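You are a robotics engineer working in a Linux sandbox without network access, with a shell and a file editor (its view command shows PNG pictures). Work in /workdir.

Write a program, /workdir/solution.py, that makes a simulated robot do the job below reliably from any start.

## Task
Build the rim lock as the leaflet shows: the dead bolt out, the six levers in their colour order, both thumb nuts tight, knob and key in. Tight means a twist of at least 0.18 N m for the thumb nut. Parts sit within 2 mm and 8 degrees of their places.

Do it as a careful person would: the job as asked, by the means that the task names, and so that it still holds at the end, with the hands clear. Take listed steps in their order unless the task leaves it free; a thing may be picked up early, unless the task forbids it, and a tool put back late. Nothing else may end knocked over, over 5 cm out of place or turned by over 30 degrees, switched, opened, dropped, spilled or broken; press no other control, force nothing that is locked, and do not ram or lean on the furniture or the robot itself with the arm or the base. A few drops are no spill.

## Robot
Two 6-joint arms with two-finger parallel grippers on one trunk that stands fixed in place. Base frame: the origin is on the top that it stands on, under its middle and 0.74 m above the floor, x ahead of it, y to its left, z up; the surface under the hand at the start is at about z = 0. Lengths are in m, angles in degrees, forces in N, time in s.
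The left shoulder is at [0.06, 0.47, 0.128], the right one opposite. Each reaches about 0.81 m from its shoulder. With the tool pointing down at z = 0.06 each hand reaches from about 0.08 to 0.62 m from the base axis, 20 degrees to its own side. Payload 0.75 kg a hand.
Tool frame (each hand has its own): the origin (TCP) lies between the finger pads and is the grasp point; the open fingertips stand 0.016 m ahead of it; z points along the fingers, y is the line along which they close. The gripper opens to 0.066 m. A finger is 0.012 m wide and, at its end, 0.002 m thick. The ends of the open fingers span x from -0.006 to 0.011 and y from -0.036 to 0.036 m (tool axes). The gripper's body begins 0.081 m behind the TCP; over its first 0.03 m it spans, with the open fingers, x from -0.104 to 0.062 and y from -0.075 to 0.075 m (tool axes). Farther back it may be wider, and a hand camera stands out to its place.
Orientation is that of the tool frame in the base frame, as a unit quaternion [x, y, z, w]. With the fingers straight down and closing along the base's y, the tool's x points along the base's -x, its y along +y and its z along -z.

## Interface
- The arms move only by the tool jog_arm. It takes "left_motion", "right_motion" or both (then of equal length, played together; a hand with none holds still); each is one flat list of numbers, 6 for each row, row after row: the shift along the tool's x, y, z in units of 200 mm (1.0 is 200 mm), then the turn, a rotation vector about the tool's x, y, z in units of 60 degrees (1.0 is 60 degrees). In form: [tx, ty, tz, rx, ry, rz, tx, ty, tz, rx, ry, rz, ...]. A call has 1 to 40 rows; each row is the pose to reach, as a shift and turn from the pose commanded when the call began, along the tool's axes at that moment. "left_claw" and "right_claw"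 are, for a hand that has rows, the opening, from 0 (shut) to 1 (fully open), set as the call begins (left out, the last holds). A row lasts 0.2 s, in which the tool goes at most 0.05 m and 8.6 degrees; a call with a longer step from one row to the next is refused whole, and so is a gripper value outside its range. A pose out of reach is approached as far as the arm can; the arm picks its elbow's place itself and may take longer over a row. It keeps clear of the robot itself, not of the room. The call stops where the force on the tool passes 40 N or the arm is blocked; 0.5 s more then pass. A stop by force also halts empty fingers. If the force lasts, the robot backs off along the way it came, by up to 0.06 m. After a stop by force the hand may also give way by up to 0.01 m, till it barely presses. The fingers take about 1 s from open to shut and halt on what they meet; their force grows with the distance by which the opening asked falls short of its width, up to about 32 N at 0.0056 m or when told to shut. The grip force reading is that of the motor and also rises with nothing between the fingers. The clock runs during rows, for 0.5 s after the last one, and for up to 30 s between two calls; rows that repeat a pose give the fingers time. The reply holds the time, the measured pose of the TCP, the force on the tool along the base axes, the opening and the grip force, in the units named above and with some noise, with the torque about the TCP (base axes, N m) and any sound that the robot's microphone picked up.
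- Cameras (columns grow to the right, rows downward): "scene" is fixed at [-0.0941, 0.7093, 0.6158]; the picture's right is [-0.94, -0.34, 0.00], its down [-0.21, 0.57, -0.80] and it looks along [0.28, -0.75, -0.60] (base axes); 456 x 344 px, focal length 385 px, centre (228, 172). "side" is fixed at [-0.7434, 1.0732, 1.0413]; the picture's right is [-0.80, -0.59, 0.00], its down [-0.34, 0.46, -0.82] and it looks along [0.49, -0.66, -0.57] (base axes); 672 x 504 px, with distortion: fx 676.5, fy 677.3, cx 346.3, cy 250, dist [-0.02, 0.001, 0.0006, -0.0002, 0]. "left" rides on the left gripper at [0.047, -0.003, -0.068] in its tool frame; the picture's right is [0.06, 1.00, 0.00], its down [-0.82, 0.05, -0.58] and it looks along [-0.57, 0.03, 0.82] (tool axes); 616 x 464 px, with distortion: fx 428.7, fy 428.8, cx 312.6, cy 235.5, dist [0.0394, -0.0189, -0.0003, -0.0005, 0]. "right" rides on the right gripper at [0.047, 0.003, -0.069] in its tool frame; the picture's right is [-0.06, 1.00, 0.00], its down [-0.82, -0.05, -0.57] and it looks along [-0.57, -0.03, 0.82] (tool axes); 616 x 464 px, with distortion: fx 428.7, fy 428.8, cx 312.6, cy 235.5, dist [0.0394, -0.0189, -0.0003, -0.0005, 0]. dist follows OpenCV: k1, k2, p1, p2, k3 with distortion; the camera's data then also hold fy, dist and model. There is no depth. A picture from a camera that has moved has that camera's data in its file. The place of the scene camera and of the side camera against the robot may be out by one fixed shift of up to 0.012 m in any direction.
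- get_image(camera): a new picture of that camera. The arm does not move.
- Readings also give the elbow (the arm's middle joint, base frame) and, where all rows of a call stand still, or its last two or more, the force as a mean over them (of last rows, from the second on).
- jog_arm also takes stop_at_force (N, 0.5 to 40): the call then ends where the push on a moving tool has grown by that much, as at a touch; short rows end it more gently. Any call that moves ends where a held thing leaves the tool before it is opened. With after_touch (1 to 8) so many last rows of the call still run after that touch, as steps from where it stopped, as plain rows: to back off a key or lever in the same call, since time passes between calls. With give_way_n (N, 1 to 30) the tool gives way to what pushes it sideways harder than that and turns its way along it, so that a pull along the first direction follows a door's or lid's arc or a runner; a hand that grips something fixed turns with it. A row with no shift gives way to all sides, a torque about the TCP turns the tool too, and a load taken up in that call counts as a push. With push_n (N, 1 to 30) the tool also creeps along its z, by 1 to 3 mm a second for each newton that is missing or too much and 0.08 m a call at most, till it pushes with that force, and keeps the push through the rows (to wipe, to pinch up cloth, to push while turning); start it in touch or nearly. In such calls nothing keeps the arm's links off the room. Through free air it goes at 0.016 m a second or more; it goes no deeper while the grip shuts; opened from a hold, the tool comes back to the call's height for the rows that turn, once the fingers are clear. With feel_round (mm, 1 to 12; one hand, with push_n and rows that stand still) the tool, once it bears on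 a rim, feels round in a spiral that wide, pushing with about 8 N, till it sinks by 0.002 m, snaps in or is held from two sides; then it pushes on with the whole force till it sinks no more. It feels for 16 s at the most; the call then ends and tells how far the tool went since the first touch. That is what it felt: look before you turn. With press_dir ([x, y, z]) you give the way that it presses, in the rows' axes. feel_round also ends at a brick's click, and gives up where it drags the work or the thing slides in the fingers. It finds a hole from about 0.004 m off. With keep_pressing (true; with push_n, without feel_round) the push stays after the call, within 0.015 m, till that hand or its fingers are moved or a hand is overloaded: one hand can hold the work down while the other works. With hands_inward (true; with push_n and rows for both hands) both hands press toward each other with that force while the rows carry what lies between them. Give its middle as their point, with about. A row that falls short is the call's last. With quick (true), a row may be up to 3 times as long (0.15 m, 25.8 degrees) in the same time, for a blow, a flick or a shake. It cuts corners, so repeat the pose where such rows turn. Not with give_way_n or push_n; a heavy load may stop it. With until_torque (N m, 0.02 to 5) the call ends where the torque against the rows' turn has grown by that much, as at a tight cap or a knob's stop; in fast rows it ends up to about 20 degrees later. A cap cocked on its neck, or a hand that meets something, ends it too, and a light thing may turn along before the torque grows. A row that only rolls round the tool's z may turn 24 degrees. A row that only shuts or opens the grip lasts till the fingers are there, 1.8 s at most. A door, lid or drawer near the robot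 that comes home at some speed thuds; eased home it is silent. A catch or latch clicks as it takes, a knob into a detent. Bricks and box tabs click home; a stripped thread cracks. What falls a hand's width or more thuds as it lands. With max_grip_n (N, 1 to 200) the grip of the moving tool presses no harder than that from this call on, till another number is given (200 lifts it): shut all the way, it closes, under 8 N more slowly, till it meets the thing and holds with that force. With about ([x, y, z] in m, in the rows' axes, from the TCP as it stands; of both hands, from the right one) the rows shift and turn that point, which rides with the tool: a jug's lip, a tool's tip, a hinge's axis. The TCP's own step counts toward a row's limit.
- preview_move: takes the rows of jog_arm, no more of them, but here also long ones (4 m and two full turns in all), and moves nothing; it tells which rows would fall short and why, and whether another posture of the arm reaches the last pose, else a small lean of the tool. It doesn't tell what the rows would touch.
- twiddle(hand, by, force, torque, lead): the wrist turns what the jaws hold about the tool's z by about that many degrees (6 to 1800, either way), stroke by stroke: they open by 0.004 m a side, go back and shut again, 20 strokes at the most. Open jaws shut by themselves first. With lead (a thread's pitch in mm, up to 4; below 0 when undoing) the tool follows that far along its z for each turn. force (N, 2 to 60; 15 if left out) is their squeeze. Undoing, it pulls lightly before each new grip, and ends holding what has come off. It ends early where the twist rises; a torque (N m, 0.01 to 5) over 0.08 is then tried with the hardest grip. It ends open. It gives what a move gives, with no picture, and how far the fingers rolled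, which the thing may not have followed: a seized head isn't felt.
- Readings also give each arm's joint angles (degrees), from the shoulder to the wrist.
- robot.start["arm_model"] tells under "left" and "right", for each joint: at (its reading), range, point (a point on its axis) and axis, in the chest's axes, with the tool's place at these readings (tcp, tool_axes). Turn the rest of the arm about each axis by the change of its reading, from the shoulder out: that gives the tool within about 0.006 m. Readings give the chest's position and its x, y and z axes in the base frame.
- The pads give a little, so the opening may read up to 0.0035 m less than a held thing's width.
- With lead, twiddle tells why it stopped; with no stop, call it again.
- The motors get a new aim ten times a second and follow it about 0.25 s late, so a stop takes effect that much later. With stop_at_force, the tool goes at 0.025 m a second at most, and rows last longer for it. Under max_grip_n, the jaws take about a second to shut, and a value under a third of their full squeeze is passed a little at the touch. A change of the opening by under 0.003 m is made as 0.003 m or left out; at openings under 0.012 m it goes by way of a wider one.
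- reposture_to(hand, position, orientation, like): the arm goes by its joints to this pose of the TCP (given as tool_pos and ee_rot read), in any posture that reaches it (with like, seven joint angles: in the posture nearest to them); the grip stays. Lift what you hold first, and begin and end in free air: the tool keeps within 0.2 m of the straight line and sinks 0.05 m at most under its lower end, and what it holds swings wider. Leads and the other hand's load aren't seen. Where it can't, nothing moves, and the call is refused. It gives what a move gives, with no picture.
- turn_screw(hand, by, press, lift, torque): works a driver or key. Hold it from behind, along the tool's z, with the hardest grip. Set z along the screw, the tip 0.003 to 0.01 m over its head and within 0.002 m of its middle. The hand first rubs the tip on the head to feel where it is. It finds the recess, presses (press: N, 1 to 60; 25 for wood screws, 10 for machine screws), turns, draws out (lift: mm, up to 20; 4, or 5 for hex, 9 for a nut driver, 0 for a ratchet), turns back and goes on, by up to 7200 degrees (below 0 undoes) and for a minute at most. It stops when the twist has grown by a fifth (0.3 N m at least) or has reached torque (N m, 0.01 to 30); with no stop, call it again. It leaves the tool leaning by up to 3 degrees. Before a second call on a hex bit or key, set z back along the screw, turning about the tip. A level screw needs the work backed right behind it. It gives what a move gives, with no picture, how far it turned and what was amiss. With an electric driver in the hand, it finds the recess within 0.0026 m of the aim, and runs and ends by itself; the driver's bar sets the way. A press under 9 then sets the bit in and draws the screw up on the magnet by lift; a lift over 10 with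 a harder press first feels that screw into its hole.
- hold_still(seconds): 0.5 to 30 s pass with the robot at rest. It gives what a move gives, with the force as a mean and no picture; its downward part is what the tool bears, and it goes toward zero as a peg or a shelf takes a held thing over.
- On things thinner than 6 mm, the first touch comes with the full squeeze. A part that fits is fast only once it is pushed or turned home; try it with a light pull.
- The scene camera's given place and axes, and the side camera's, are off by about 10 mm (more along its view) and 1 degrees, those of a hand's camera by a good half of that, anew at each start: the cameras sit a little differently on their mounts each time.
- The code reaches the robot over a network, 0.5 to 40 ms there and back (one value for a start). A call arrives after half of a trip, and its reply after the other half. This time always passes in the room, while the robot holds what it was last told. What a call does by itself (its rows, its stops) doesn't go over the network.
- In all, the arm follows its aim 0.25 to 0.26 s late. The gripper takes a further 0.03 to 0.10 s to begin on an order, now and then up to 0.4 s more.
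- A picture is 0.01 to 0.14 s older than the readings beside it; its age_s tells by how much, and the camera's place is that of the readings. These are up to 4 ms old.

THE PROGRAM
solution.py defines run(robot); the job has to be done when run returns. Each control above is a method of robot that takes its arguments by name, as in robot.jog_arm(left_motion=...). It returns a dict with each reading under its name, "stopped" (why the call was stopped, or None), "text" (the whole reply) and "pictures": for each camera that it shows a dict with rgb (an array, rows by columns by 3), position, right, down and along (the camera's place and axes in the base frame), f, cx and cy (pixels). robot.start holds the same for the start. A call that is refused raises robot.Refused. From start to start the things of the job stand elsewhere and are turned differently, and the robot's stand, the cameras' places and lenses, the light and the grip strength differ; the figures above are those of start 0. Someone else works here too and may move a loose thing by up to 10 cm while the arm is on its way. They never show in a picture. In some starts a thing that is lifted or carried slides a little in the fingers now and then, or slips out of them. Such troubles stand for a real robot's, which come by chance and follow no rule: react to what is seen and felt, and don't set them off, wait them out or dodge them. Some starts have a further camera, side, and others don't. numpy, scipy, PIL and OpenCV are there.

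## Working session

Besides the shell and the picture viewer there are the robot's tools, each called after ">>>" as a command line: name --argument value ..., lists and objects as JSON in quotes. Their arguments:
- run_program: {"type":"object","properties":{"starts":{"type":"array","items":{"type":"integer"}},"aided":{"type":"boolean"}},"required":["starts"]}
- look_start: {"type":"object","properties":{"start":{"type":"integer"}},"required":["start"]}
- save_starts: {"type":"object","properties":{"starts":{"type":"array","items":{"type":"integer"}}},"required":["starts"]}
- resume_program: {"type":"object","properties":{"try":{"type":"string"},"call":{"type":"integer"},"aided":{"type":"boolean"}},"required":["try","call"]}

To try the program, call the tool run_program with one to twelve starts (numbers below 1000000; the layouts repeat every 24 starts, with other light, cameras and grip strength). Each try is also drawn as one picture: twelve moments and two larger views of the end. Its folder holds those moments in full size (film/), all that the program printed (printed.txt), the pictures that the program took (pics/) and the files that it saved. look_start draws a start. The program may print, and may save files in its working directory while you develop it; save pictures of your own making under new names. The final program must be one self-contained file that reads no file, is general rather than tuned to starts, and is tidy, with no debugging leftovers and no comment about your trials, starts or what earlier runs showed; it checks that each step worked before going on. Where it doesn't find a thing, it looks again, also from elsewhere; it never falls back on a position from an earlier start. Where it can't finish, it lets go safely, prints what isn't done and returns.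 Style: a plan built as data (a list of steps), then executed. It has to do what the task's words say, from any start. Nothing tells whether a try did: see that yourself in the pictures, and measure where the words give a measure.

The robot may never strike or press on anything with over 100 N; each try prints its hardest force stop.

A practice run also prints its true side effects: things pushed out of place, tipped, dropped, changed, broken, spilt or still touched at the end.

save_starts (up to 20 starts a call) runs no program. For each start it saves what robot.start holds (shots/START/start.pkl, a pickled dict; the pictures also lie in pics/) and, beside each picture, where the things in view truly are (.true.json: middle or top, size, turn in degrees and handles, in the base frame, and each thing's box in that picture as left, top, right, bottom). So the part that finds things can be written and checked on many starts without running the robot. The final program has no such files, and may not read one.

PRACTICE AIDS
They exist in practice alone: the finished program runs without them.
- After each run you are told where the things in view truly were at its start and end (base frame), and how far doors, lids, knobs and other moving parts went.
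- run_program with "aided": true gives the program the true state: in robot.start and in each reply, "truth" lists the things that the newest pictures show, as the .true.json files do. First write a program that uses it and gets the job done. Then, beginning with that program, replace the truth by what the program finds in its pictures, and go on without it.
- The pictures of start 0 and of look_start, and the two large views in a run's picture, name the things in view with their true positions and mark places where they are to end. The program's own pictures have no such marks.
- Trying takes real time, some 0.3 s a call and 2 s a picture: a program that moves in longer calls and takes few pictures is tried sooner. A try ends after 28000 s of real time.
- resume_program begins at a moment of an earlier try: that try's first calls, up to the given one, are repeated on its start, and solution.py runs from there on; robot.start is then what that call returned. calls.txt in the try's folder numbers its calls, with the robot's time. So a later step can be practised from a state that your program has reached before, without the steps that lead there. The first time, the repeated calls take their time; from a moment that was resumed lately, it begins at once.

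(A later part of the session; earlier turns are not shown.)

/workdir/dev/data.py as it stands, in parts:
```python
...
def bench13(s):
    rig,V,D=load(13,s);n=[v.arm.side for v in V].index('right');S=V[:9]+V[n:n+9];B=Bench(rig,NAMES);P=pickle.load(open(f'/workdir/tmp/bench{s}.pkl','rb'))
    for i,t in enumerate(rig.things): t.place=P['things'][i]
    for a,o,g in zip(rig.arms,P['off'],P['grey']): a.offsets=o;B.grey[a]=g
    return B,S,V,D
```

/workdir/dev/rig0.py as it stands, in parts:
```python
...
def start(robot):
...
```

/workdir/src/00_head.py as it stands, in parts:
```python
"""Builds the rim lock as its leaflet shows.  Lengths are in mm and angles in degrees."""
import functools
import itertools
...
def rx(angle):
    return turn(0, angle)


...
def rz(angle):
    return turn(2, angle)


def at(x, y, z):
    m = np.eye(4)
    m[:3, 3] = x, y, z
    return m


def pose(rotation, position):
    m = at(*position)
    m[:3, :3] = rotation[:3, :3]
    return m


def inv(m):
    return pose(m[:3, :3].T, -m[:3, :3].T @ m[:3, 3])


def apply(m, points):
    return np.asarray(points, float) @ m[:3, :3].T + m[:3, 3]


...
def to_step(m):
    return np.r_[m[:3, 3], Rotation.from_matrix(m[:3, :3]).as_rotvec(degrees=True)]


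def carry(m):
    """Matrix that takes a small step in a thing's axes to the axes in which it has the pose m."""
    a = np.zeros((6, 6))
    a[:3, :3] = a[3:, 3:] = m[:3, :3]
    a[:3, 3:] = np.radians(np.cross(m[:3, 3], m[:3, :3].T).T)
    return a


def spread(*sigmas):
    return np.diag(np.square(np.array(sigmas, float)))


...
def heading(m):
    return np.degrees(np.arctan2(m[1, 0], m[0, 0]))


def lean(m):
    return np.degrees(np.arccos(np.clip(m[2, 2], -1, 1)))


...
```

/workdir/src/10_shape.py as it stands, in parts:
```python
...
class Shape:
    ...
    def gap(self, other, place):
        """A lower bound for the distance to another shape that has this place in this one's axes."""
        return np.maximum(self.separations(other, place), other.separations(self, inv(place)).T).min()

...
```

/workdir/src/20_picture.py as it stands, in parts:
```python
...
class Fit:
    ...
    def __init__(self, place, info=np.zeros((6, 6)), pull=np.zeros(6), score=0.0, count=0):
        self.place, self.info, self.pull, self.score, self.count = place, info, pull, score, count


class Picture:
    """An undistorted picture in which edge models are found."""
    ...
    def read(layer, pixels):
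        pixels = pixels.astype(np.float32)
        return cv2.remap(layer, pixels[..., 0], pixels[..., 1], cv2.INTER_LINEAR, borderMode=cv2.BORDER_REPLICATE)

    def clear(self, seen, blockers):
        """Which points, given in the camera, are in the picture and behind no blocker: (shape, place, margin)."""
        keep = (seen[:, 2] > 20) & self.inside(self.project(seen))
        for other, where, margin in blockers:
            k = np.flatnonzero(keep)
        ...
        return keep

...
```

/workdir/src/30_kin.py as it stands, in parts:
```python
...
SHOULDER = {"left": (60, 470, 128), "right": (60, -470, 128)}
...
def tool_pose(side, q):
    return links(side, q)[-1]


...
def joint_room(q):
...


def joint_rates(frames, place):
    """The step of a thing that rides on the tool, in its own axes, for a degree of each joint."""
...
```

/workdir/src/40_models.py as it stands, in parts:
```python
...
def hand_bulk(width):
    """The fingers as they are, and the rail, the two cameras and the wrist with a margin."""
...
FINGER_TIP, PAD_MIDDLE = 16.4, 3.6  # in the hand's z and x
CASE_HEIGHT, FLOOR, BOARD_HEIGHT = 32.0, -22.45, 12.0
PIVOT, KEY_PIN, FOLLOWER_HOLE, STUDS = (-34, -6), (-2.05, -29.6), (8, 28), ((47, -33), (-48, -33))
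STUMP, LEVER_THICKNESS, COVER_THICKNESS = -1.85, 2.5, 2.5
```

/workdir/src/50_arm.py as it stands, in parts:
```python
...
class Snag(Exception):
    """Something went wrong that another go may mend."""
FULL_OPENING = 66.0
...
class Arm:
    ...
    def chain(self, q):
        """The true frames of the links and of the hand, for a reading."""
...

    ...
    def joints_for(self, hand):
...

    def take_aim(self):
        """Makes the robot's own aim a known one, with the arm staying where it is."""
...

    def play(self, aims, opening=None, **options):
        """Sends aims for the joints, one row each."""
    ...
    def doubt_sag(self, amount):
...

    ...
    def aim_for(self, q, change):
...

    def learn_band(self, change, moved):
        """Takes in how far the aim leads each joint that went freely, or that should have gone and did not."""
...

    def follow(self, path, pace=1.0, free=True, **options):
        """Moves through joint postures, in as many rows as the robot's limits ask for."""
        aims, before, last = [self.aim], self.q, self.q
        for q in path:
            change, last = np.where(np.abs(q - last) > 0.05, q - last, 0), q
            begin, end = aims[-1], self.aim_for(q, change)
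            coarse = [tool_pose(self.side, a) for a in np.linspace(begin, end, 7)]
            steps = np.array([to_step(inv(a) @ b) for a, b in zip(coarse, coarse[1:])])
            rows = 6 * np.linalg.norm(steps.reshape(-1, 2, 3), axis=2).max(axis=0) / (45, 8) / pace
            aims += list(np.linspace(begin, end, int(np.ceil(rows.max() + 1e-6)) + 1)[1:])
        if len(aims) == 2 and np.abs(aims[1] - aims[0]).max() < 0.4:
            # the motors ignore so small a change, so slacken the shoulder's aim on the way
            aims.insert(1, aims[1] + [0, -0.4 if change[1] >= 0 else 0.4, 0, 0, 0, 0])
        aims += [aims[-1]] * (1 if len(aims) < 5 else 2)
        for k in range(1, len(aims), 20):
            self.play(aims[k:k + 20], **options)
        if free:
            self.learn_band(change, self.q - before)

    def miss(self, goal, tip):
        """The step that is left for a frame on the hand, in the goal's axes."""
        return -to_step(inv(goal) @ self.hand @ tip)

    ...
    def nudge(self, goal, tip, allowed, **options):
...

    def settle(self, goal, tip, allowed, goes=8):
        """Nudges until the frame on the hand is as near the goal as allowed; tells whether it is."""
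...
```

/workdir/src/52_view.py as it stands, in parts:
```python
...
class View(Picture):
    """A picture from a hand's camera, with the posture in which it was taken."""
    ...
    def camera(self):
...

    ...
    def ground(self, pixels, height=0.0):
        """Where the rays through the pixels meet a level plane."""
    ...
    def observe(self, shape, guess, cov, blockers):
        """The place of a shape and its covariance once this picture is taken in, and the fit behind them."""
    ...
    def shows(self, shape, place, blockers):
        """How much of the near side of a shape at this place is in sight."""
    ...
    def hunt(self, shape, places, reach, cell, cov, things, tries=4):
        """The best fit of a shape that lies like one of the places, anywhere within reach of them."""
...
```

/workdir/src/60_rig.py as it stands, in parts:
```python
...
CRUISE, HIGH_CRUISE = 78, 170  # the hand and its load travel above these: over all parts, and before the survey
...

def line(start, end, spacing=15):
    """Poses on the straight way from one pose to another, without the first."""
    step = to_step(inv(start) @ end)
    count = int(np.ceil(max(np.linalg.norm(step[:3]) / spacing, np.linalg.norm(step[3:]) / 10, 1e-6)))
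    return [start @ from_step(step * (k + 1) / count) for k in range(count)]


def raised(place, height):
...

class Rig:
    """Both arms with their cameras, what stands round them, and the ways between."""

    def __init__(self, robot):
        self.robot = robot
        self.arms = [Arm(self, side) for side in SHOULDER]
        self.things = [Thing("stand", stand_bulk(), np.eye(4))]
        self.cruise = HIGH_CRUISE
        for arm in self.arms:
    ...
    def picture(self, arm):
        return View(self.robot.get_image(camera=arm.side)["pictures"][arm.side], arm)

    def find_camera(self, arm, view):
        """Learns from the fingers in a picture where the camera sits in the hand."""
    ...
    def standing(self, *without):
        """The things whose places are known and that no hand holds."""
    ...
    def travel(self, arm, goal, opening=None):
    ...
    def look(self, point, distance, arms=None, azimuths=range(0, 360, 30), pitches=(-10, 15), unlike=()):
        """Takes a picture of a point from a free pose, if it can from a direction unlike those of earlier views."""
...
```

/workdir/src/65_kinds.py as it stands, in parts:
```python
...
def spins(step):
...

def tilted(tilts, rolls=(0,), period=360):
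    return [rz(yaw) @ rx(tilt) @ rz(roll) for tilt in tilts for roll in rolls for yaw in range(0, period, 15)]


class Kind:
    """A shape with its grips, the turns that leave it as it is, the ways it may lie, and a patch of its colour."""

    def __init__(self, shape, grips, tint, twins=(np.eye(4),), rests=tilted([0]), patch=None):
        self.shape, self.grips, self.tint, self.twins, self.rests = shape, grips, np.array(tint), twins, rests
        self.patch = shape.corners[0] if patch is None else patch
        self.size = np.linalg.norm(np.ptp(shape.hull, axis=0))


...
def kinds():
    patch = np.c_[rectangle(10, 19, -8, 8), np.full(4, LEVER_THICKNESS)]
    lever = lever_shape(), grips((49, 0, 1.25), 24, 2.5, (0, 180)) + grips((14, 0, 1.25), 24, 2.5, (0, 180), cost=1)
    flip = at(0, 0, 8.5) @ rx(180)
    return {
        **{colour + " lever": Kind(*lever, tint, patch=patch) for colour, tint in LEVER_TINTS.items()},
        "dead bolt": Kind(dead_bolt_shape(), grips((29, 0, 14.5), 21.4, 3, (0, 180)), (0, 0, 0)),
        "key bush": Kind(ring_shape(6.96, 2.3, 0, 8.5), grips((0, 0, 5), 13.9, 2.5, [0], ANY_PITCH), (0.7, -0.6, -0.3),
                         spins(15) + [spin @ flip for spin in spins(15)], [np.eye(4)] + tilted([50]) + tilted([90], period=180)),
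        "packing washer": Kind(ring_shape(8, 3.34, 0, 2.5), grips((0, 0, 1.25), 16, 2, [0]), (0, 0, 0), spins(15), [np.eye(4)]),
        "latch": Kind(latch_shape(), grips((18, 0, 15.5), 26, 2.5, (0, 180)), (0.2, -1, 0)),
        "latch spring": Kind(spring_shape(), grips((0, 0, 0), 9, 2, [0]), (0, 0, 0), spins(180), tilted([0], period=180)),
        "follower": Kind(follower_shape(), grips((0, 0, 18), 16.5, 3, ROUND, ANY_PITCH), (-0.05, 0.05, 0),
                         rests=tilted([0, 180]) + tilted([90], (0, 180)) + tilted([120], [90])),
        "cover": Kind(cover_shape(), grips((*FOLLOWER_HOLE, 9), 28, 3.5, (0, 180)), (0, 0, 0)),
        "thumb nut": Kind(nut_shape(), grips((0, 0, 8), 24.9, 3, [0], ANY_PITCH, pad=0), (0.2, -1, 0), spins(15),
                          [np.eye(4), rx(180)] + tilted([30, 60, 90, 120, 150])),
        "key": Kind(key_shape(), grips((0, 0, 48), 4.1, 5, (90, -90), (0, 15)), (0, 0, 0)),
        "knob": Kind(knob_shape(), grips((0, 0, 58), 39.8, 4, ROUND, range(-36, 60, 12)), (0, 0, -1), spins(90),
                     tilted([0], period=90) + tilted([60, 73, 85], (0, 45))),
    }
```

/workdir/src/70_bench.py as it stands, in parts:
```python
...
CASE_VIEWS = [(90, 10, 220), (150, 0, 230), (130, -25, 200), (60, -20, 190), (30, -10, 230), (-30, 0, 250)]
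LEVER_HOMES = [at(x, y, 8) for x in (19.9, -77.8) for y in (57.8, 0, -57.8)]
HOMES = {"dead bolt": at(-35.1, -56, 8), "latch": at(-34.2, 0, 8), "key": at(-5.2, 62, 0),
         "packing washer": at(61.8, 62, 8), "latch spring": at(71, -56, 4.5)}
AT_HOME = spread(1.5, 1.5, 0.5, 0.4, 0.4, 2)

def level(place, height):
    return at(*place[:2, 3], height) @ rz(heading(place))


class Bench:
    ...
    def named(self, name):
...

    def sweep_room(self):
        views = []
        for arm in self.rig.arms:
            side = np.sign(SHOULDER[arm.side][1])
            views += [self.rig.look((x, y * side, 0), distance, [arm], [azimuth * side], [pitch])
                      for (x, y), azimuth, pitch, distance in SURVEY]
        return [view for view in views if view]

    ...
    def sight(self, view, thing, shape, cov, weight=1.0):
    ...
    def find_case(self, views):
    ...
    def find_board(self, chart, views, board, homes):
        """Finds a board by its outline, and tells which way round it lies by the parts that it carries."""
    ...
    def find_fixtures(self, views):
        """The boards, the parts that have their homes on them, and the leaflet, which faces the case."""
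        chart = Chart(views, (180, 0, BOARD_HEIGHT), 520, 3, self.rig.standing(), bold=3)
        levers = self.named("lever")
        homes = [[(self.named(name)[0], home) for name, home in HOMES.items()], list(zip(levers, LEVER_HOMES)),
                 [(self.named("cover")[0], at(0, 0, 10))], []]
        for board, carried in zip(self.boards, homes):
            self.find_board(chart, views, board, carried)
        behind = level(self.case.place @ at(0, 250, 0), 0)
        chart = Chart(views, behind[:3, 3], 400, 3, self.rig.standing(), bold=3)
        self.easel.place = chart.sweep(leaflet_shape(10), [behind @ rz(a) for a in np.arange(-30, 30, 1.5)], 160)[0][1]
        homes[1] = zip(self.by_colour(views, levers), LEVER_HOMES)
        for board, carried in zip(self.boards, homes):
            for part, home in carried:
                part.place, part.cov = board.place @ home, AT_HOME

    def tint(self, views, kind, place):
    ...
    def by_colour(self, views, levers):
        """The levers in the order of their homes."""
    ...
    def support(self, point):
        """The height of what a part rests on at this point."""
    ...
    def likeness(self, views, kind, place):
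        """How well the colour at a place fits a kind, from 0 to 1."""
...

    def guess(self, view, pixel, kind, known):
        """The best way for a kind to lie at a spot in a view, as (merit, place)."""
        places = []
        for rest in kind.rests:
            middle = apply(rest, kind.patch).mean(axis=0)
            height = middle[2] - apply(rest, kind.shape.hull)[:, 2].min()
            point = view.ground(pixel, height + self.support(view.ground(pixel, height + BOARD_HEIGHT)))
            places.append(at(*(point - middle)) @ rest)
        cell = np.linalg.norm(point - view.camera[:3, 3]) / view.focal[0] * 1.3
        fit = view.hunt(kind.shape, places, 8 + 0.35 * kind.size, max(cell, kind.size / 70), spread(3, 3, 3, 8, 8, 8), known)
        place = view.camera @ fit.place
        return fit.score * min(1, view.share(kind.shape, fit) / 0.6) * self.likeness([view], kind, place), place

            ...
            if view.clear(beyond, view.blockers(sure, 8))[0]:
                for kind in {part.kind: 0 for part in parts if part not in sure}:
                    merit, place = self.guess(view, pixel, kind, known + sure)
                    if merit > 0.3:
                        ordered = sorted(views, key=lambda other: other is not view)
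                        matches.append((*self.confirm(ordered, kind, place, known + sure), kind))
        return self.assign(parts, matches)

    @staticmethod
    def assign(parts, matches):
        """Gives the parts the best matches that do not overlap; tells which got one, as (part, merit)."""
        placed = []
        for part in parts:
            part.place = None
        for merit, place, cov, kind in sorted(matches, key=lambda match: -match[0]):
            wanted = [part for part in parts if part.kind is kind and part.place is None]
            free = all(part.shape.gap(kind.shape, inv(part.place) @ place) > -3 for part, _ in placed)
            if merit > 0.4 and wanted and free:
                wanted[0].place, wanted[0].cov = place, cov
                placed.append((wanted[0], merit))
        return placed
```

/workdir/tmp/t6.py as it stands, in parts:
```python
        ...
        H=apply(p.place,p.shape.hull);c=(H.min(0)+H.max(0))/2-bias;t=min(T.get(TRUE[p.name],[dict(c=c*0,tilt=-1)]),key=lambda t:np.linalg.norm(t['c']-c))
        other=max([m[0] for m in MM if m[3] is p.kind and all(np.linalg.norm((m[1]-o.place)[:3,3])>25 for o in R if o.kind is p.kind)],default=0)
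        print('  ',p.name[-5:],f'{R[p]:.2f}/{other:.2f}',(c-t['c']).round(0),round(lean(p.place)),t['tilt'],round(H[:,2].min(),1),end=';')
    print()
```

View /workdir/tmp/a.png

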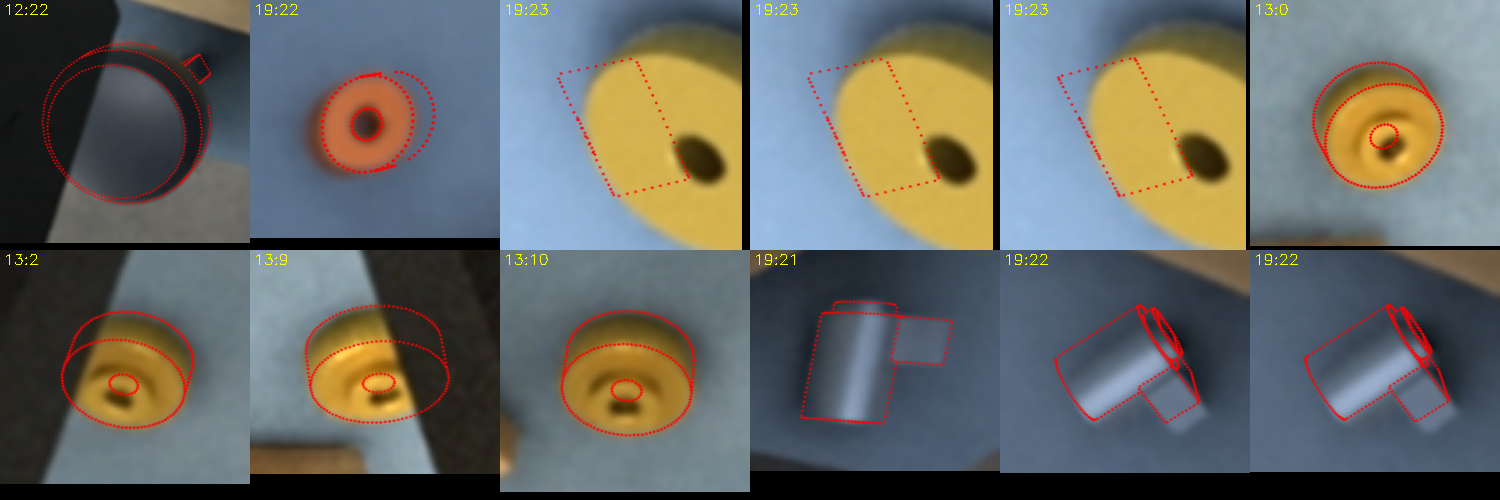

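```bash
cd /workdir; python - <<'E'
p='src/65_kinds.py';s=open(p).read()
old=s[s.index("def tilted"):s.index("class Kind")]
s=s.replace(old,'''class Rest:
    """A way for a part to lie, at any heading: by itself, or leaning on something."""

    def __init__(self, tilt=0, rolls=(0,), period=360, leaning=False):
        self.turns = [rz(yaw) @ rx(tilt) @ rz(roll) for roll in rolls for yaw in range(0, period, 15)]
        self.leaning = leaning


''')
s=s.replace("rests=tilted([0]), patch","rests=(Rest(),), patch")
s=s.replace("[np.eye(4)] + tilted([50]) + tilted([90], period=180))","\n                         [Rest(period=1), Rest(90, period=180), Rest(50, leaning=True)])").replace("in spins(15)], \n","in spins(15)],\n")
s=s.replace("spins(15), [np.eye(4)])","spins(15), [Rest(period=1)])").replace("tilted([0], period=180)","[Rest(period=180)]")
s=s.replace("rests=tilted([0, 180]) + tilted([90], (0, 180)) + tilted([120], [90]))","rests=[Rest(), Rest(180), Rest(90, [4]), Rest(90, [176]), Rest(120, [90]),\n                                Rest(90, (45, 90, 135), leaning=True), Rest(60, (0, 90, 180), leaning=True)])")
s=s.replace("[np.eye(4), rx(180)] + tilted([30, 60, 90, 120, 150]))","[Rest(period=1), Rest(180, period=1), Rest(90)] + [Rest(a, leaning=True) for a in (30, 60, 120, 150)])")
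s=s.replace("tilted([0], period=90) + tilted([60, 73, 85], (0, 45)))","[Rest(period=90), Rest(73, (0, 45)), Rest(60, leaning=True), Rest(85, leaning=True)])")
open(p,'w').write(s)

p='src/20_picture.py';s=open(p).read()
s=s.replace('''place, info, pull, score, count

''','''place, info, pull, score, count
        self.evidence = count * (score - 0.25)

''',1)
open(p,'w').write(s)

p='src/70_bench.py';s=open(p).read()
old=s[s.index("    def guess"):s.index("    @staticmethod\n    def assign")]
new='''    def guess(self, view, pixel, kind, rest, known):
        """The best fit of a kind that lies in a given way at a spot in a view."""
        places = []
        for turned in rest.turns:
            middle = apply(turned, kind.patch).mean(axis=0)
            height = middle[2] - apply(turned, kind.shape.hull)[:, 2].min()
            point = view.ground(pixel, height + self.support(view.ground(pixel, height + BOARD_HEIGHT)))
            places.append(at(*(point - middle)) @ turned)
        cell = max(1.3 * np.linalg.norm(point - view.camera[:3, 3]) / view.focal[0], kind.size / 70)
        return view.hunt(kind.shape, places, 8 + 0.35 * kind.size, cell, spread(3, 3, 3, 6, 6, 6), known, tries=2)

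    def confirm(self, views, kind, place, rest, known):
        """Refines a guess in all views that show it."""
        middle = at(*kind.patch.mean(axis=0))
        axes = carry(middle) @ carry(pose(inv(place), (0, 0, 0)))
        cov = axes @ spread(5, 5, 5, *[10 if rest.leaning else 3] * 2, 10) @ axes.T
        sights = [(view, view.blockers(known)) for view in views]
        sights = [(view, blockers) for view, blockers in sights if view.shows(kind.shape, place, blockers) > 0.5]
        for _ in range(2):
            rows, cov = [(0.2, 0.3, 0)], cov + spread(1, 1, 1, 1, 1, 3)
            for view, blockers in sights:
                *belief, fit = view.observe(kind.shape, place, cov + spread(.4, .4, .4, .2, .2, .2), blockers)
                rows.append(((330 / np.linalg.norm(fit.place[:3, 3])) ** 3, fit.score, fit.evidence))
                if fit.score > 0.35:
                    place, cov = belief
        weights, scores, evidence = np.array(rows).T
        hull = apply(place, kind.shape.hull)
        low = hull[hull[:, 2].argmin()]
        afloat = min(abs(low[2] - height) for height in (0, self.support(low), self.support(hull.mean(axis=0))))
        likely = self.likeness(views, kind, place) / (1 + (afloat / (12 if rest.leaning else 8)) ** 2)
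        merit = likely * (weights @ scores) / weights.sum()
        return Match(kind, place, cov, merit, likely * (weights @ evidence) * (0.8 if rest.leaning else 1))

    def identify(self, views, view, pixel, kind, known):
        """The best match for a kind at a spot in one of the views, or None."""
        fits = [(self.guess(view, pixel, kind, rest, known), rest) for rest in kind.rests]
        fits = [(fit, rest) for fit, rest in fits if fit.score * self.likeness([view], kind, view.camera @ fit.place) > 0.2]
        views, best = sorted(views, key=lambda other: other is not view), max([fit.evidence for fit, _ in fits], default=0)
        matches = [self.confirm(views, kind, view.camera @ fit.place, rest, known)
                   for fit, rest in fits if fit.evidence > 0.6 * best]
        return max(matches, key=lambda match: match.evidence, default=None)

    def search(self, parts, views):
        """Finds these parts among the spots that nothing known explains; those that are not found lose their places."""
        known, matches = self.rig.standing(*parts), []
        spots = [(*spot, view) for view in views for spot in view.spots(known, self.boards)]
        for _, pixel, view in sorted(spots, key=lambda spot: -spot[0])[:30]:
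            sure = [part for part, match in self.assign(parts, matches).items() if match.merit > 0.55]
            if view.clear(apply(inv(view.camera), view.ground(pixel[None])), view.blockers(sure, 8))[0]:
                kinds_left = {part.kind: 0 for part in parts if part not in sure}
                matches += filter(None, [self.identify(views, view, pixel, kind, known + sure) for kind in kinds_left])
        return self.assign(parts, matches)

'''
s=s.replace(old,new)
old=s[s.index("    @staticmethod\n    def assign"):]
s=s.replace(old,'''    @staticmethod
    def assign(parts, matches):
        """Gives the parts the best matches that do not overlap."""
        placed = {}
        for part in parts:
            part.place = None
        for match in sorted(matches, key=lambda match: -match.merit):
            wanted = [part for part in parts if part.kind is match.kind and part.place is None]
            free = all(part.shape.gap(match.kind.shape, inv(part.place) @ match.place) > -3 for part in placed)
            if match.merit > 0.33 and wanted and free:
                wanted[0].place, wanted[0].cov, placed[wanted[0]] = match.place, match.cov, match
        return placed
''')
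s=s.replace('''

def level(''','''Match = collections.namedtuple("Match", "kind place cov merit evidence")


def level(''')
open(p,'w').write(s)
s=open('src/00_head.py').read().replace("import functools","import collections\nimport functools");open('src/00_head.py','w').write(s)
s=open('tmp/t6.py').read().replace("m[0] for m in MM if m[3] is p.kind","m.merit for m in MM if m.kind is p.kind").replace("{R[p]:.2f}","{R[p].merit:.2f}");open('tmp/t6.py','w').write(s)
E
(python tmp/t6.py 6 12 13 16 17 > tmp/o1.txt 2>&1 &  python tmp/t6.py 19 20 22 23 > tmp/o2.txt 2>&1; wait); cat tmp/o1.txt tmp/o2.txt
```

```text
6 t 28 15
    bush 0.86/0.00 [ 0.  0. -2.] 2 0 -1.7;   lower 0.41/0.22 [ 4. -0.  3.] 88 90 2.4;   b nut 0.77/0.01 [ 0.  0. -2.] 0 0 -1.5;   b nut 0.77/0.01 [ -16. -386.   -2.] 2 0 -2.0;   knob 0.58/0.24 [ 1.  0. -1.] 1 0 -1.0;
12 t 36 14
   MISSING key bush [(array([ 255., -151.,    7.]), 90)]
   lower 0.47/0.18 [ 1. -1. -1.] 90 90 -1.0;   b nut 0.85/0.00 [63. 45. -2.] 1 0 -1.0;   b nut 0.84/0.00 [ 1. -0. -2.] 0 0 -1.3;   MISSING knob [(array([ -25., -215.,   34.]), 0)]

13 t 12 6
    bush 0.67/0.00 [-2. -1. -4.] 3 0 -3.5;   lower 0.63/0.32 [ 0. -0. -0.] 1 0 -0.5;   b nut 0.79/0.00 [ 1. -2. -1.] 180 180 -0.3;   b nut 0.77/0.00 [-7. 80. -3.] 2 180 -2.4;   knob 0.67/0.00 [ 2. -1.  1.] 2 0 1.2;
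16 t 13 8
    bush 0.78/0.00 [-1.  3. -2.] 4 0 -2.0;   lower 0.73/0.18 [-2.  0. -2.] 3 0 -2.6;   b nut 0.76/0.00 [-2. -0. -3.] 1 0 -1.8;   b nut 0.71/0.00 [-1. -0. -2.] 1 0 11.2;   knob 0.71/0.07 [ 3. -0. -0.] 0 0 -0.0;
17 t 17 12
    bush 0.86/0.00 [ 1.  1. -2.] 2 0 -1.1;   lower 0.42/0.21 [ 1. -1. -1.] 91 90 -1.3;   b nut 0.80/0.00 [ 0.  0. -2.] 1 0 -0.9;   b nut 0.66/0.00 [ 103. -151.   -2.] 1 0 -1.1;   knob 0.67/0.00 [ 0.  0. -1.] 1 0 -0.4;
19 t 17 8
    bush 0.50/0.00 [ 2.  0. -7.] 3 0 -6.2;   MISSING follower [(array([ -16., -307.,    8.]), 90)]
   b nut 0.83/0.00 [ 0.  0. -2.] 1 0 -1.5;   b nut 0.82/0.00 [ 1.  1. -3.] 1 0 -1.8;   knob 0.60/0.00 [ 1. -0. -1.] 0 0 -1.3;
20 t 16 9
    bush 0.64/0.00 [-0.  0. -4.] 7 0 -3.7;   lower 0.81/0.00 [ 0. -1. -1.] 0 0 10.7;   b nut 0.75/0.00 [ 1. -1. -3.] 2 0 -2.5;   b nut 0.70/0.00 [-3. -1.  0.] 60 58 -0.7;   knob 0.65/0.25 [ 0.  1. -0.] 1 0 0.0;
22 t 19 9
    bush 0.78/0.00 [-1.  1. -2.] 1 0 -1.5;   lower 0.69/0.00 [ 1. -0. -0.] 1 0 -0.6;   b nut 0.80/0.00 [-0.  1. -2.] 0 0 -1.6;   b nut 0.70/0.00 [-310.  107.   -2.] 1 0 -1.3;   knob 0.65/0.18 [ 0.  1. -0.] 1 0 -0.2;
23 t 17 8
    bush 0.53/0.00 [-0. -1. -2.] 83 90 -2.1;   lower 0.69/0.00 [-0. -4. -2.] 1 0 -2.3;   b nut 0.81/0.00 [ 41. 129.  -2.] 0 0 -1.5;   b nut 0.77/0.00 [ 1. -1. -2.] 1 0 -1.2;   knob 0.66/0.21 [ 1. -1. -2.] 0 0 -1.4;
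```

```bash
cd /workdir; python - <<'E'
p='src/50_arm.py';s=open(p).read()
old=s[s.index("    def follow"):s.index("    def miss")]
new='''    def follow(self, path, pace=1.0, free=True, taut=False, **options):
        """Moves through joint postures; if taut, the joints first take up their slack, so that they start together."""
        aims, before, last = [self.aim], self.q, self.q
        for q in path:
            change = np.where(np.abs(q - last) > 0.05, q - last, 0)
            if taut and q is path[0]:
                aims.append(self.aim_for(last, change))
            begin, end, last = aims[-1], self.aim_for(q, change), q
            coarse = [tool_pose(self.side, a) for a in np.linspace(begin, end, 7)]
            steps = np.array([to_step(inv(a) @ b) for a, b in zip(coarse, coarse[1:])])
            rows = 6 * np.linalg.norm(steps.reshape(-1, 2, 3), axis=2).max(axis=0) / (45, 8) / pace
            aims += list(np.linspace(begin, end, int(np.ceil(rows.max() + 1e-6)) + 1)[1:])
        if len(aims) == 2 and np.abs(aims[1] - aims[0]).max() < 0.4:
            # the motors ignore so small a change, so slacken the shoulder's aim on the way
            aims.insert(1, aims[1] + [0, -0.4 if change[1] >= 0 else 0.4, 0, 0, 0, 0])
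        aims += [aims[-1]] * (1 if len(aims) < 5 else 2)
        for k in range(1, len(aims), 20):
            self.play(aims[k:k + 20], **options)
        if free:
            self.learn_band(change, self.q - before)

    def glide(self, goal, pace=0.25, **options):
        """Moves the hand along a straight line."""
        path = [self.joints_for(hand) for hand in line(self.hand, goal)]
        if min(map(joint_room, path)) < 0:
            raise Snag("a straight move leads out of reach")
        self.follow(path, pace, taut=True, **options)

    def work_fingers(self, opening):
        """Opens or shuts the fingers while no joint is on the point of moving."""
        rest = self.q + self.band[:, 0]
        self.play([rest] * 3)
        self.play([rest] * 5, opening)

    def stir(self, tip, reach):
        """Wriggles a frame on the hand with the wrist, by up to reach in x, y and heading, while the arm bears on."""
        frames = self.chain(self.q)
        rates = joint_rates(frames, frames[-1] @ tip)[[0, 1, 5], 3:]
        turns = np.linspace(0, 1, 17)[1:]
        moves = np.sin(np.pi * turns) ** 0.7 * np.array([np.cos(17 * turns), np.sin(17 * turns), np.sin(11 * turns)])
        wrist = np.linalg.lstsq(rates, moves * np.array(reach)[:, None], rcond=0.02)[0].T
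        self.play([self.aim + np.r_[0, 0, 0, offset] for offset in wrist] + [self.aim])

'''
s=s.replace(old,new)
open(p,'w').write(s)
p='src/60_rig.py';s=open(p).read()
old=s[s.index("def line("):s.index("class Rig")]
s=s.replace(old,'')
open(p,'w').write(s)
p='src/00_head.py';s=open(p).read()
s=s.replace("def carry(m):",old+"def carry(m):")
open(p,'w').write(s)
p='src/65_kinds.py';s=open(p).read()
s=s.replace("""        self.shape, self.grips, self.tint, self.twins, self.rests = shape, grips, np.array(tint), twins, rests
""","""        self.shape, self.tint, self.twins, self.rests = shape, np.array(tint), twins, rests
        self.grips = [grip for grip in grips if shape.gap(hand_bulk(grip.width + 2), grip.place) > 0]
""")
open(p,'w').write(s)
p='src/60_rig.py';s=open(p).read()
s=s.replace('''        return View(self.robot.get_image(camera=arm.side)["pictures"][arm.side], arm)
''','''        return View(self.robot.get_image(camera=arm.side)["pictures"][arm.side], arm)
''')
open(p,'w').write(s)
p='src/70_bench.py';s=open(p).read()
s=s.replace('''    def sweep_room(self):''','''    def survey(self):
        rig = self.rig
        for arm in rig.arms:
            rig.find_camera(arm, View(rig.robot.start["pictures"][arm.side], arm))
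            arm.take_aim()
        views = self.sweep_room()
        for view in views:
            rig.find_camera(view.arm, view)
        self.find_case(views)
        self.find_fixtures(views)
        rig.cruise = CRUISE + 25
        for arm in rig.arms[::-1]:
            side = np.sign(SHOULDER[arm.side][1])
            for azimuth, pitch, distance in CASE_VIEWS:
                view = rig.look(self.case.place[:3, 3] - [0, 0, 12], distance, [arm], [azimuth * side], [pitch])
                if view:
                    self.sight(view, self.case, self.case.shape, spread(3, 3, 3, 1, 1, 1))
                    views.append(view)
        self.house(views)
        self.search([part for part in self.parts if part.place is None], views)
        rig.cruise = CRUISE

    def sweep_room(self):''')
s=s.replace('''        levers = self.named("lever")
        homes = [[(self.named(name)[0], home) for name, home in HOMES.items()], list(zip(levers, LEVER_HOMES)),
                 [(self.named("cover")[0], at(0, 0, 10))], []]
        for board, carried in zip(self.boards, homes):
            self.find_board(chart, views, board, carried)
''','''        for board, homes in self.homes(self.named("lever")):
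            self.find_board(chart, views, board, homes)
''')
s=s.replace('''        homes[1] = zip(self.by_colour(views, levers), LEVER_HOMES)
        for board, carried in zip(self.boards, homes):
            for part, home in carried:
                part.place, part.cov = board.place @ home, AT_HOME
''','''
    def homes(self, levers):
        return zip(self.boards, [[(self.named(name)[0], home) for name, home in HOMES.items()],
                                 list(zip(levers, LEVER_HOMES)), [(self.named("cover")[0], at(0, 0, 10))], []])

    def house(self, views):
        """Puts down the parts that have a home as lying there; each is looked at again before it is taken."""
        for board, homes in self.homes(self.by_colour(views, self.named("lever"))):
            for part, home in homes:
                part.place, part.cov = board.place @ home, AT_HOME
''').replace('"""The boards, the parts that have their homes on them, and the leaflet, which faces the case."""','"""The boards, and the leaflet, which faces the case."""')
open(p,'w').write(s)
E
cat > src/75_planner.py <<'E'
# ---------------------------------------------------------------- choosing grips

HOVER = 35  # from so far back the hand looks at what it is about to take
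Reach = collections.namedtuple("Reach", "cost place opening drop")  # place: of the part, turned to suit the grip
Move = collections.namedtuple("Move", "cost arm grip take leave")


def posture_cost(arm, hand):
    """How awkward a pose of the hand is; None if the arm cannot work there."""
    tilt = 180 - lean(hand)
    q = arm.joints_for(hand) if tilt < 58 else None
    if joint_room(q) < 4 or joint_room(arm.joints_for(raised(hand, 45))) < 2:
        return None
    return (tilt / 30) ** 2 + max(0, 1 - joint_room(q) / 25) + (max(0, 70 - q[2]) / 30) ** 2 + abs(q[5]) / 400


class Planner:
    """Chooses the arm and the grip with which a part can be both taken where it is and left at one of some places."""

    def __init__(self, rig, part):
        self.rig, self.part = rig, part
        self.rooms = {arm: rig.room(arm, part) for arm in rig.arms}

    def ranked(self, arm, grip, places):
        costs = [(posture_cost(arm, place @ grip.place), extra, place) for extra, place in places]
        return sorted([(cost + extra, place) for cost, extra, place in costs if cost is not None], key=lambda c: c[0])

    def best(self, arm, grip, ranked, margins, drops):
        """The cheapest of the ranked places at which the hand, opened by one of the margins, has room."""
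        room, best = self.rooms[arm], None
        for cost, place in ranked:
            for (k, margin), drop in itertools.product(enumerate(margins), drops):
                opening, hand = min(FULL_OPENING, grip.width + 2 * margin), raised(place, drop) @ grip.place
                least = cost + 0.4 * k + 0.25 * drop
                if best and least >= best.cost:
                    continue
                gap = room.gap(hand_bulk(opening), hand)
                total = least + 0.5 * max(0, 3 - gap)
                ways = raised(hand, 15), raised(hand, 40), hand @ at(0, 0, -HOVER)
                if gap > 0.6 and (not best or total < best.cost) and all(room.gap(hand_bulk(opening), h) > 0.6 for h in ways):
                    best = Reach(total, place, opening, drop)
        return best

    def leave(self, arm, grip, ranked, most_drop):
        return self.best(arm, grip, ranked, (3, 2), [drop for drop in (0, 1.5, 3, 5, 7, 9) if drop <= most_drop])

    def plan(self, targets, most_drop):
        """The best Move to one of the targets, given as (cost, place); None if there is none."""
        sources, options, best = [(0, self.part.place @ twin) for twin in self.part.kind.twins], [], None
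        for arm, grip in itertools.product(self.rig.arms, self.part.kind.grips):
            takes = self.ranked(arm, grip, sources)
            leaves = takes and self.ranked(arm, grip, targets)
            if leaves:
                options.append((grip.cost + takes[0][0] + leaves[0][0], arm, grip, takes, leaves))
        for least, arm, grip, takes, leaves in sorted(options, key=lambda option: option[0]):
            if best and least >= best.cost:
                break
            take = self.best(arm, grip, takes, (7, 4.5, 2.5), [0])
            leave = take and self.leave(arm, grip, leaves, most_drop)
            if leave and (not best or grip.cost + take.cost + leave.cost < best.cost):
                best = Move(grip.cost + take.cost + leave.cost, arm, grip, take, leave)
        return best


E
cat > src/80_fitter.py <<'E'
# ---------------------------------------------------------------- handling parts

ARM_DOUBT = spread(0.8, 0.8, 0.8, 0.25, 0.25, 0.25)  # of a calibrated camera's place


def note(*words):
    pass


class Fitter:
    """Takes parts up and fits them, looking before and after each step."""

    def __init__(self, rig, bench):
        self.rig, self.bench = rig, bench

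    def in_sight(self, view, *without):
        """What may hide a thing in this view, the part in the hand included."""
        arm, blockers = view.arm, view.blockers(self.rig.standing(*without))
        if arm.held and arm.held not in without:
            blockers.append((arm.held.shape, inv(arm.camera) @ arm.in_hand, 1.5))
        return blockers

    def look_at_case(self, arm):
        """A picture, with the hand's place set right by the case in it."""
        view, case = self.rig.picture(arm), self.bench.case
        place, _, fit = view.observe(case.shape, case.place, ARM_DOUBT, self.in_sight(view, case))
        note("case", fit.score, fit.count, to_step(inv(case.place) @ place))
        if fit.score > 0.3:
            arm.fix = view.fix = case.place @ inv(place) @ view.fix
        return view

    def look_at_part(self, view, part, doubt):
        """Refines the place of a part that lies somewhere; tells how well it matched."""
        place, cov, fit = view.observe(part.shape, part.place, part.cov + doubt, self.in_sight(view, part))
        note(part.name, fit.score, fit.count, to_step(inv(part.place) @ place))
        if fit.score > 0.35:
            part.place, part.cov = place, cov
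        return fit.score

    def look_in_hand(self, view):
        arm, part = view.arm, view.arm.held
        axes = carry(inv(arm.in_hand) @ at(PAD_MIDDLE, 0, FINGER_TIP - 3))
        cov = part.cov + axes @ spread(1, 0.3, 0.8, 1, 3, 1) @ axes.T
        place, part.cov, fit = view.observe(part.shape, arm.hand @ arm.in_hand, cov, view.blockers([]))
        note("in hand", fit.score, fit.count, to_step(at(-PAD_MIDDLE, 0, 3 - FINGER_TIP) @ inv(arm.hand) @ place @ inv(arm.in_hand) @ at(PAD_MIDDLE, 0, FINGER_TIP - 3)))
        arm.in_hand = inv(arm.hand) @ place
        return fit.score

    def take(self, part, move):
        arm, grip = move.arm, move.grip
        turned = inv(part.place) @ move.take.place
        arm.take_aim()
        self.rig.travel(arm, move.take.place @ grip.place @ at(0, 0, -HOVER), move.take.opening)
        if self.look_at_part(self.rig.picture(arm), part, ARM_DOUBT) < 0.35:
            raise Snag(f"the {part.name} is not where it was")
        goal, tips = part.place @ turned @ grip.place, at(PAD_MIDDLE, 0, FINGER_TIP)
        arm.glide(goal @ at(0, 0, -14))
        arm.settle(goal @ at(0, 0, -14) @ tips, tips, (2, 1.3, 4, 2, 2, 2), goes=3)
        arm.glide(goal @ at(0, 0, -2.5))
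        arm.settle(goal @ tips, tips, (1.3, 1.5, 0.7, 1.5, 2, 1.5))
        note("before grip", arm.miss(goal @ tips, tips))
        arm.work_fingers(0)
        note("after grip", arm.miss(goal @ tips, tips), arm.width)
        if not -4.5 < arm.width - grip.width < 2:
            arm.work_fingers(move.take.opening)
            arm.glide(goal @ at(0, 0, -HOVER))
            raise Snag(f"the fingers did not close on the {part.name} as they should")
        arm.held, arm.in_hand = part, inv(arm.hand) @ part.place @ turned
        off = (inv(grip.place) @ inv(arm.in_hand))[1, 3]
        arm.in_hand, part.cov = at(0, off, 0) @ arm.in_hand, spread(.3, .3, .3, .5, .5, .5)
        arm.doubt_sag(0.2)
        arm.glide(raised(arm.hand, 30), pace=0.2)
        note("lifted", arm.width, arm.force)

    def lower(self, arm, goal, tip, start, end, play):
        """Feels a frame on the hand down onto a goal, from one height to another; tells how high it stays."""
        height, stalls = -arm.miss(goal, tip)[2], 0
        while height > end + 0.7 and stalls < 4:
            stride = 3.0 if height > start - 4 or stalls else 6.0
            arm.nudge(raised(goal, max(end - 0.5 - stalls, height - stride)), tip, (*play[:2], 0.5, 1, 1, play[2]), free=False)
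            if stalls:
                arm.stir(tip, (0.8 + 0.6 * stalls) * np.array([1, 1, play[2]]))
            last, height = height, -arm.miss(goal, tip)[2]
            note("  lower", stalls, arm.miss(goal, tip), arm.force)
            stalls = 0 if last - height > 1 else stalls + 1
        return height

    def fit(self, step, part, move):
        arm, grip = move.arm, move.grip
        base = self.bench.case if step.on == "case" else self.bench.named(step.on)[0]
        seat = inv(base.place) @ move.leave.place
        self.rig.travel(arm, raised(base.place @ seat, step.entry + 10) @ inv(arm.in_hand))
        for _ in range(4):
            view = self.look_at_case(arm)
            if base is not self.bench.case:
                self.look_at_part(view, base, spread(.5, .3, .05, .05, .05, .2))
            self.look_in_hand(view)
            target = base.place @ seat
            goal = at(*apply(base.place @ step.seat, step.lead)) @ rz(heading(self.bench.case.place))
            tip = arm.in_hand @ inv(target) @ goal
            arm.settle(raised(goal, step.entry + 3.5), tip, (0.8, 0.8, 1.5, 1.5, 1.5, step.play[2]))
            note("over", arm.miss(goal, tip))
            height = self.lower(arm, goal, tip, step.entry, move.leave.drop, step.play)
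            if height < move.leave.drop + step.enough:
                break
            arm.glide(raised(goal, step.entry + 8) @ inv(tip))
        else:
            raise Snag(f"the {part.name} does not go in")
        arm.work_fingers(move.leave.opening)
        part.place, part.cov, arm.held = base.place @ step.seat, spread(.8, .8, .5, 1, 1, 2), None
        arm.doubt_sag(0.2)
        arm.glide(arm.hand @ at(0, 0, -HOVER - 5))
        self.look_at_part(self.look_at_case(arm), part, 0)


E
cat > src/90_plan.py <<'E'
# ---------------------------------------------------------------- the plan

class Fit_:
    """A part goes down onto its seat, which is given in the axes of the thing that it sits on."""

    def __init__(self, name, on, seat, entry, lead=(0, 0, 0), play=(0.5, 0.5, 1.5), drop=3, enough=2.5):
        self.name, self.on, self.seat, self.entry = name, on, seat, entry
        self.lead, self.play, self.drop, self.enough = lead, play, drop, enough


LEVER_ORDER = "red", "white", "blue", "black", "green", "purple"
PLAN = [
    Fit_("dead bolt", "case", at(15.87, -6, FLOOR), 22.45, lead=(44, 0, 0), play=(0.6, 0.4, 0.7)),
    *[Fit_(colour + " lever", "dead bolt", at(STUMP - 47.9, 0, 3 + 2.5 * k), 19.45 - 2.5 * k, lead=(47.9, 0, 0), play=(0.4, 0.8, 0.8))
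      for k, colour in enumerate(LEVER_ORDER)],
    Fit_("key bush", "case", at(*KEY_PIN, FLOOR), 18.4, play=(0.5, 0.5, 5), drop=9),
    Fit_("packing washer", "case", at(*PIVOT, FLOOR + 18), 4.5, play=(0.8, 0.8, 5)),
    Fit_("latch", "case", at(30.4, 28, FLOOR), 22.45, lead=(30, 0, 0), play=(0.6, 0.4, 0.7), drop=9),
    Fit_("latch spring", "case", at(-31.3, 28, -10.4), 5.7, play=(0.6, 0.5, 2)),
    Fit_("follower", "case", at(*FOLLOWER_HOLE, FLOOR), 16.8, play=(0.4, 0.4, 2)),
    Fit_("cover", "case", at(0, 0, 0), 12, lead=(0, -33, 0), play=(0.5, 0.5, 0.4)),
    *[Fit_("thumb nut", "case", at(*stud, COVER_THICKNESS), 9.5, play=(0.5, 0.5, 5)) for stud in STUDS],
    Fit_("key", "cover", at(*KEY_PIN, -14), 16.5, play=(0.4, 0.4, 1)),
    Fit_("knob", "follower", at(0, 0, 2.65), 34.8, play=(0.4, 0.4, 2)),
]
E
cat > tmp/t8.py <<'E'
exec(open('/workdir/dev/data.py').read())
import time
for s in map(int,sys.argv[1:]):
    B,S,V,D=bench13(s);B.search([p for p in B.parts if p.place is None],V);print('start',s)
    for step in PLAN:
        part=next(p for p in B.named(step.name) if not p.fitted and p.name==step.name);base=B.case if step.on=='case' else B.named(step.on)[0];t=time.time()
        if part.place is not None:
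            m=Planner(B.rig,part).plan([(0,base.place@step.seat@tw) for tw in part.kind.twins],step.drop)
            if m:
                H1=m.take.place@m.grip.place;H2=inv(B.case.place)@m.leave.place@m.grip.place
                print(f'  {step.name:15s} {m.arm.side[0]} cost {m.cost:.1f} take {m.take.cost:.1f} open +{m.take.opening-m.grip.width:.0f} tilt {180-lean(H1):.0f} | leave {m.leave.cost:.1f} +{m.leave.opening-m.grip.width:.0f} drop {m.leave.drop} tilt {180-lean(H2):.0f} az {heading(H2):.0f} at {H2[:2,3].round()} {time.time()-t:.1f}s')
            else: print('  ',step.name,'NONE',round(lean(part.place)),f'{time.time()-t:.1f}s')
        part.place=base.place@step.seat;part.fitted=True
E
python tmp/t8.py 13 16
```

```text
start 13
  dead bolt       r cost 1.6 take 0.0 open +14 tilt 0 | leave 1.6 +4 drop 0 tilt 0 az -0 at [41. -6.] 0.0s
  red lever       l cost 0.4 take 0.0 open +14 tilt 0 | leave 0.4 +6 drop 1.5 tilt 0 az 180 at [19. -6.] 0.0s
  white lever     l cost 0.0 take 0.0 open +14 tilt 0 | leave 0.0 +6 drop 0 tilt 0 az 180 at [19. -6.] 0.0s
  blue lever      l cost 0.1 take 0.0 open +14 tilt 0 | leave 0.0 +6 drop 0 tilt 0 az 180 at [19. -6.] 0.0s
  black lever     l cost 0.1 take 0.0 open +14 tilt 0 | leave 0.0 +6 drop 0 tilt 0 az 180 at [19. -6.] 0.0s
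  green lever     l cost 0.0 take 0.0 open +14 tilt 0 | leave 0.0 +6 drop 0 tilt 0 az 180 at [19. -6.] 0.0s
  purple lever    l cost 0.1 take 0.1 open +14 tilt 0 | leave 0.0 +6 drop 0 tilt 0 az 180 at [19. -6.] 0.0s
   key bush NONE 3 2.3s
  packing washer  r cost 1.1 take 0.0 open +14 tilt 0 | leave 1.1 +6 drop 0 tilt 0 az -0 at [-38.  -6.] 0.2s
   latch NONE 0 0.1s
  latch spring    r cost 1.6 take 0.4 open +14 tilt 0 | leave 1.3 +4 drop 0 tilt 0 az -0 at [-35.  28.] 0.1s
  follower        r cost 0.3 take 0.0 open +14 tilt 1 | leave 0.3 +6 drop 0 tilt 0 az -90 at [ 8. 32.] 0.2s
  cover           l cost 0.1 take 0.1 open +14 tilt 0 | leave 0.0 +6 drop 0 tilt 0 az 180 at [12. 28.] 0.0s
   thumb nut NONE 180 0.1s
  thumb nut       r cost 0.4 take 0.3 open +14 tilt 2 | leave 0.0 +6 drop 0 tilt 0 az -15 at [-48. -33.] 0.4s
  key             r cost 0.3 take 0.2 open +14 tilt 0 | leave 0.2 +6 drop 0 tilt 0 az -90 at [ -2. -26.] 0.0s
  knob            r cost 0.1 take 0.1 open +14 tilt 2 | leave 0.0 +6 drop 0 tilt 0 az -15 at [ 5. 29.] 0.3s
start 16
  dead bolt       l cost 1.6 take 0.1 open +14 tilt 0 | leave 1.6 +4 drop 0 tilt 0 az -0 at [41. -6.] 0.0s
  red lever       r cost 0.5 take 0.1 open +14 tilt 0 | leave 0.4 +6 drop 1.5 tilt 0 az 180 at [19. -6.] 0.0s
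  white lever     r cost 0.1 take 0.1 open +14 tilt 0 | leave 0.0 +6 drop 0 tilt 0 az 180 at [19. -6.] 0.0s
  blue lever      r cost 0.1 take 0.1 open +14 tilt 0 | leave 0.0 +6 drop 0 tilt 0 az 180 at [19. -6.] 0.0s
  black lever     r cost 0.1 take 0.1 open +14 tilt 0 | leave 0.0 +6 drop 0 tilt 0 az 180 at [19. -6.] 0.0s
  green lever     r cost 0.1 take 0.1 open +14 tilt 0 | leave 0.0 +6 drop 0 tilt 0 az 180 at [19. -6.] 0.0s
  purple lever    r cost 0.1 take 0.1 open +14 tilt 0 | leave 0.0 +6 drop 0 tilt 0 az 180 at [19. -6.] 0.0s
   key bush NONE 4 2.2s
  packing washer  l cost 1.1 take 0.0 open +14 tilt 0 | leave 1.0 +6 drop 0 tilt 0 az -0 at [-38.  -6.] 0.2s
   latch NONE 0 0.0s
   latch spring NONE 0 0.0s
   follower NONE 3 1.3s
   cover NONE 0 0.0s
  thumb nut       l cost 0.3 take 0.3 open +14 tilt 1 | leave 0.0 +6 drop 0 tilt 0 az 15 at [ 47. -33.] 0.1s
  thumb nut       l cost 0.1 take 0.1 open +14 tilt 1 | leave 0.0 +6 drop 0 tilt 0 az 15 at [-48. -33.] 0.1s
  key             l cost 0.4 take 0.2 open +14 tilt 0 | leave 0.2 +6 drop 0 tilt 0 az 90 at [ -2. -33.] 0.0s
  knob            r cost 0.6 take 0.4 open +14 tilt 0 | leave 0.3 +6 drop 0 tilt 0 az 75 at [ 7. 25.] 2.1s
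```

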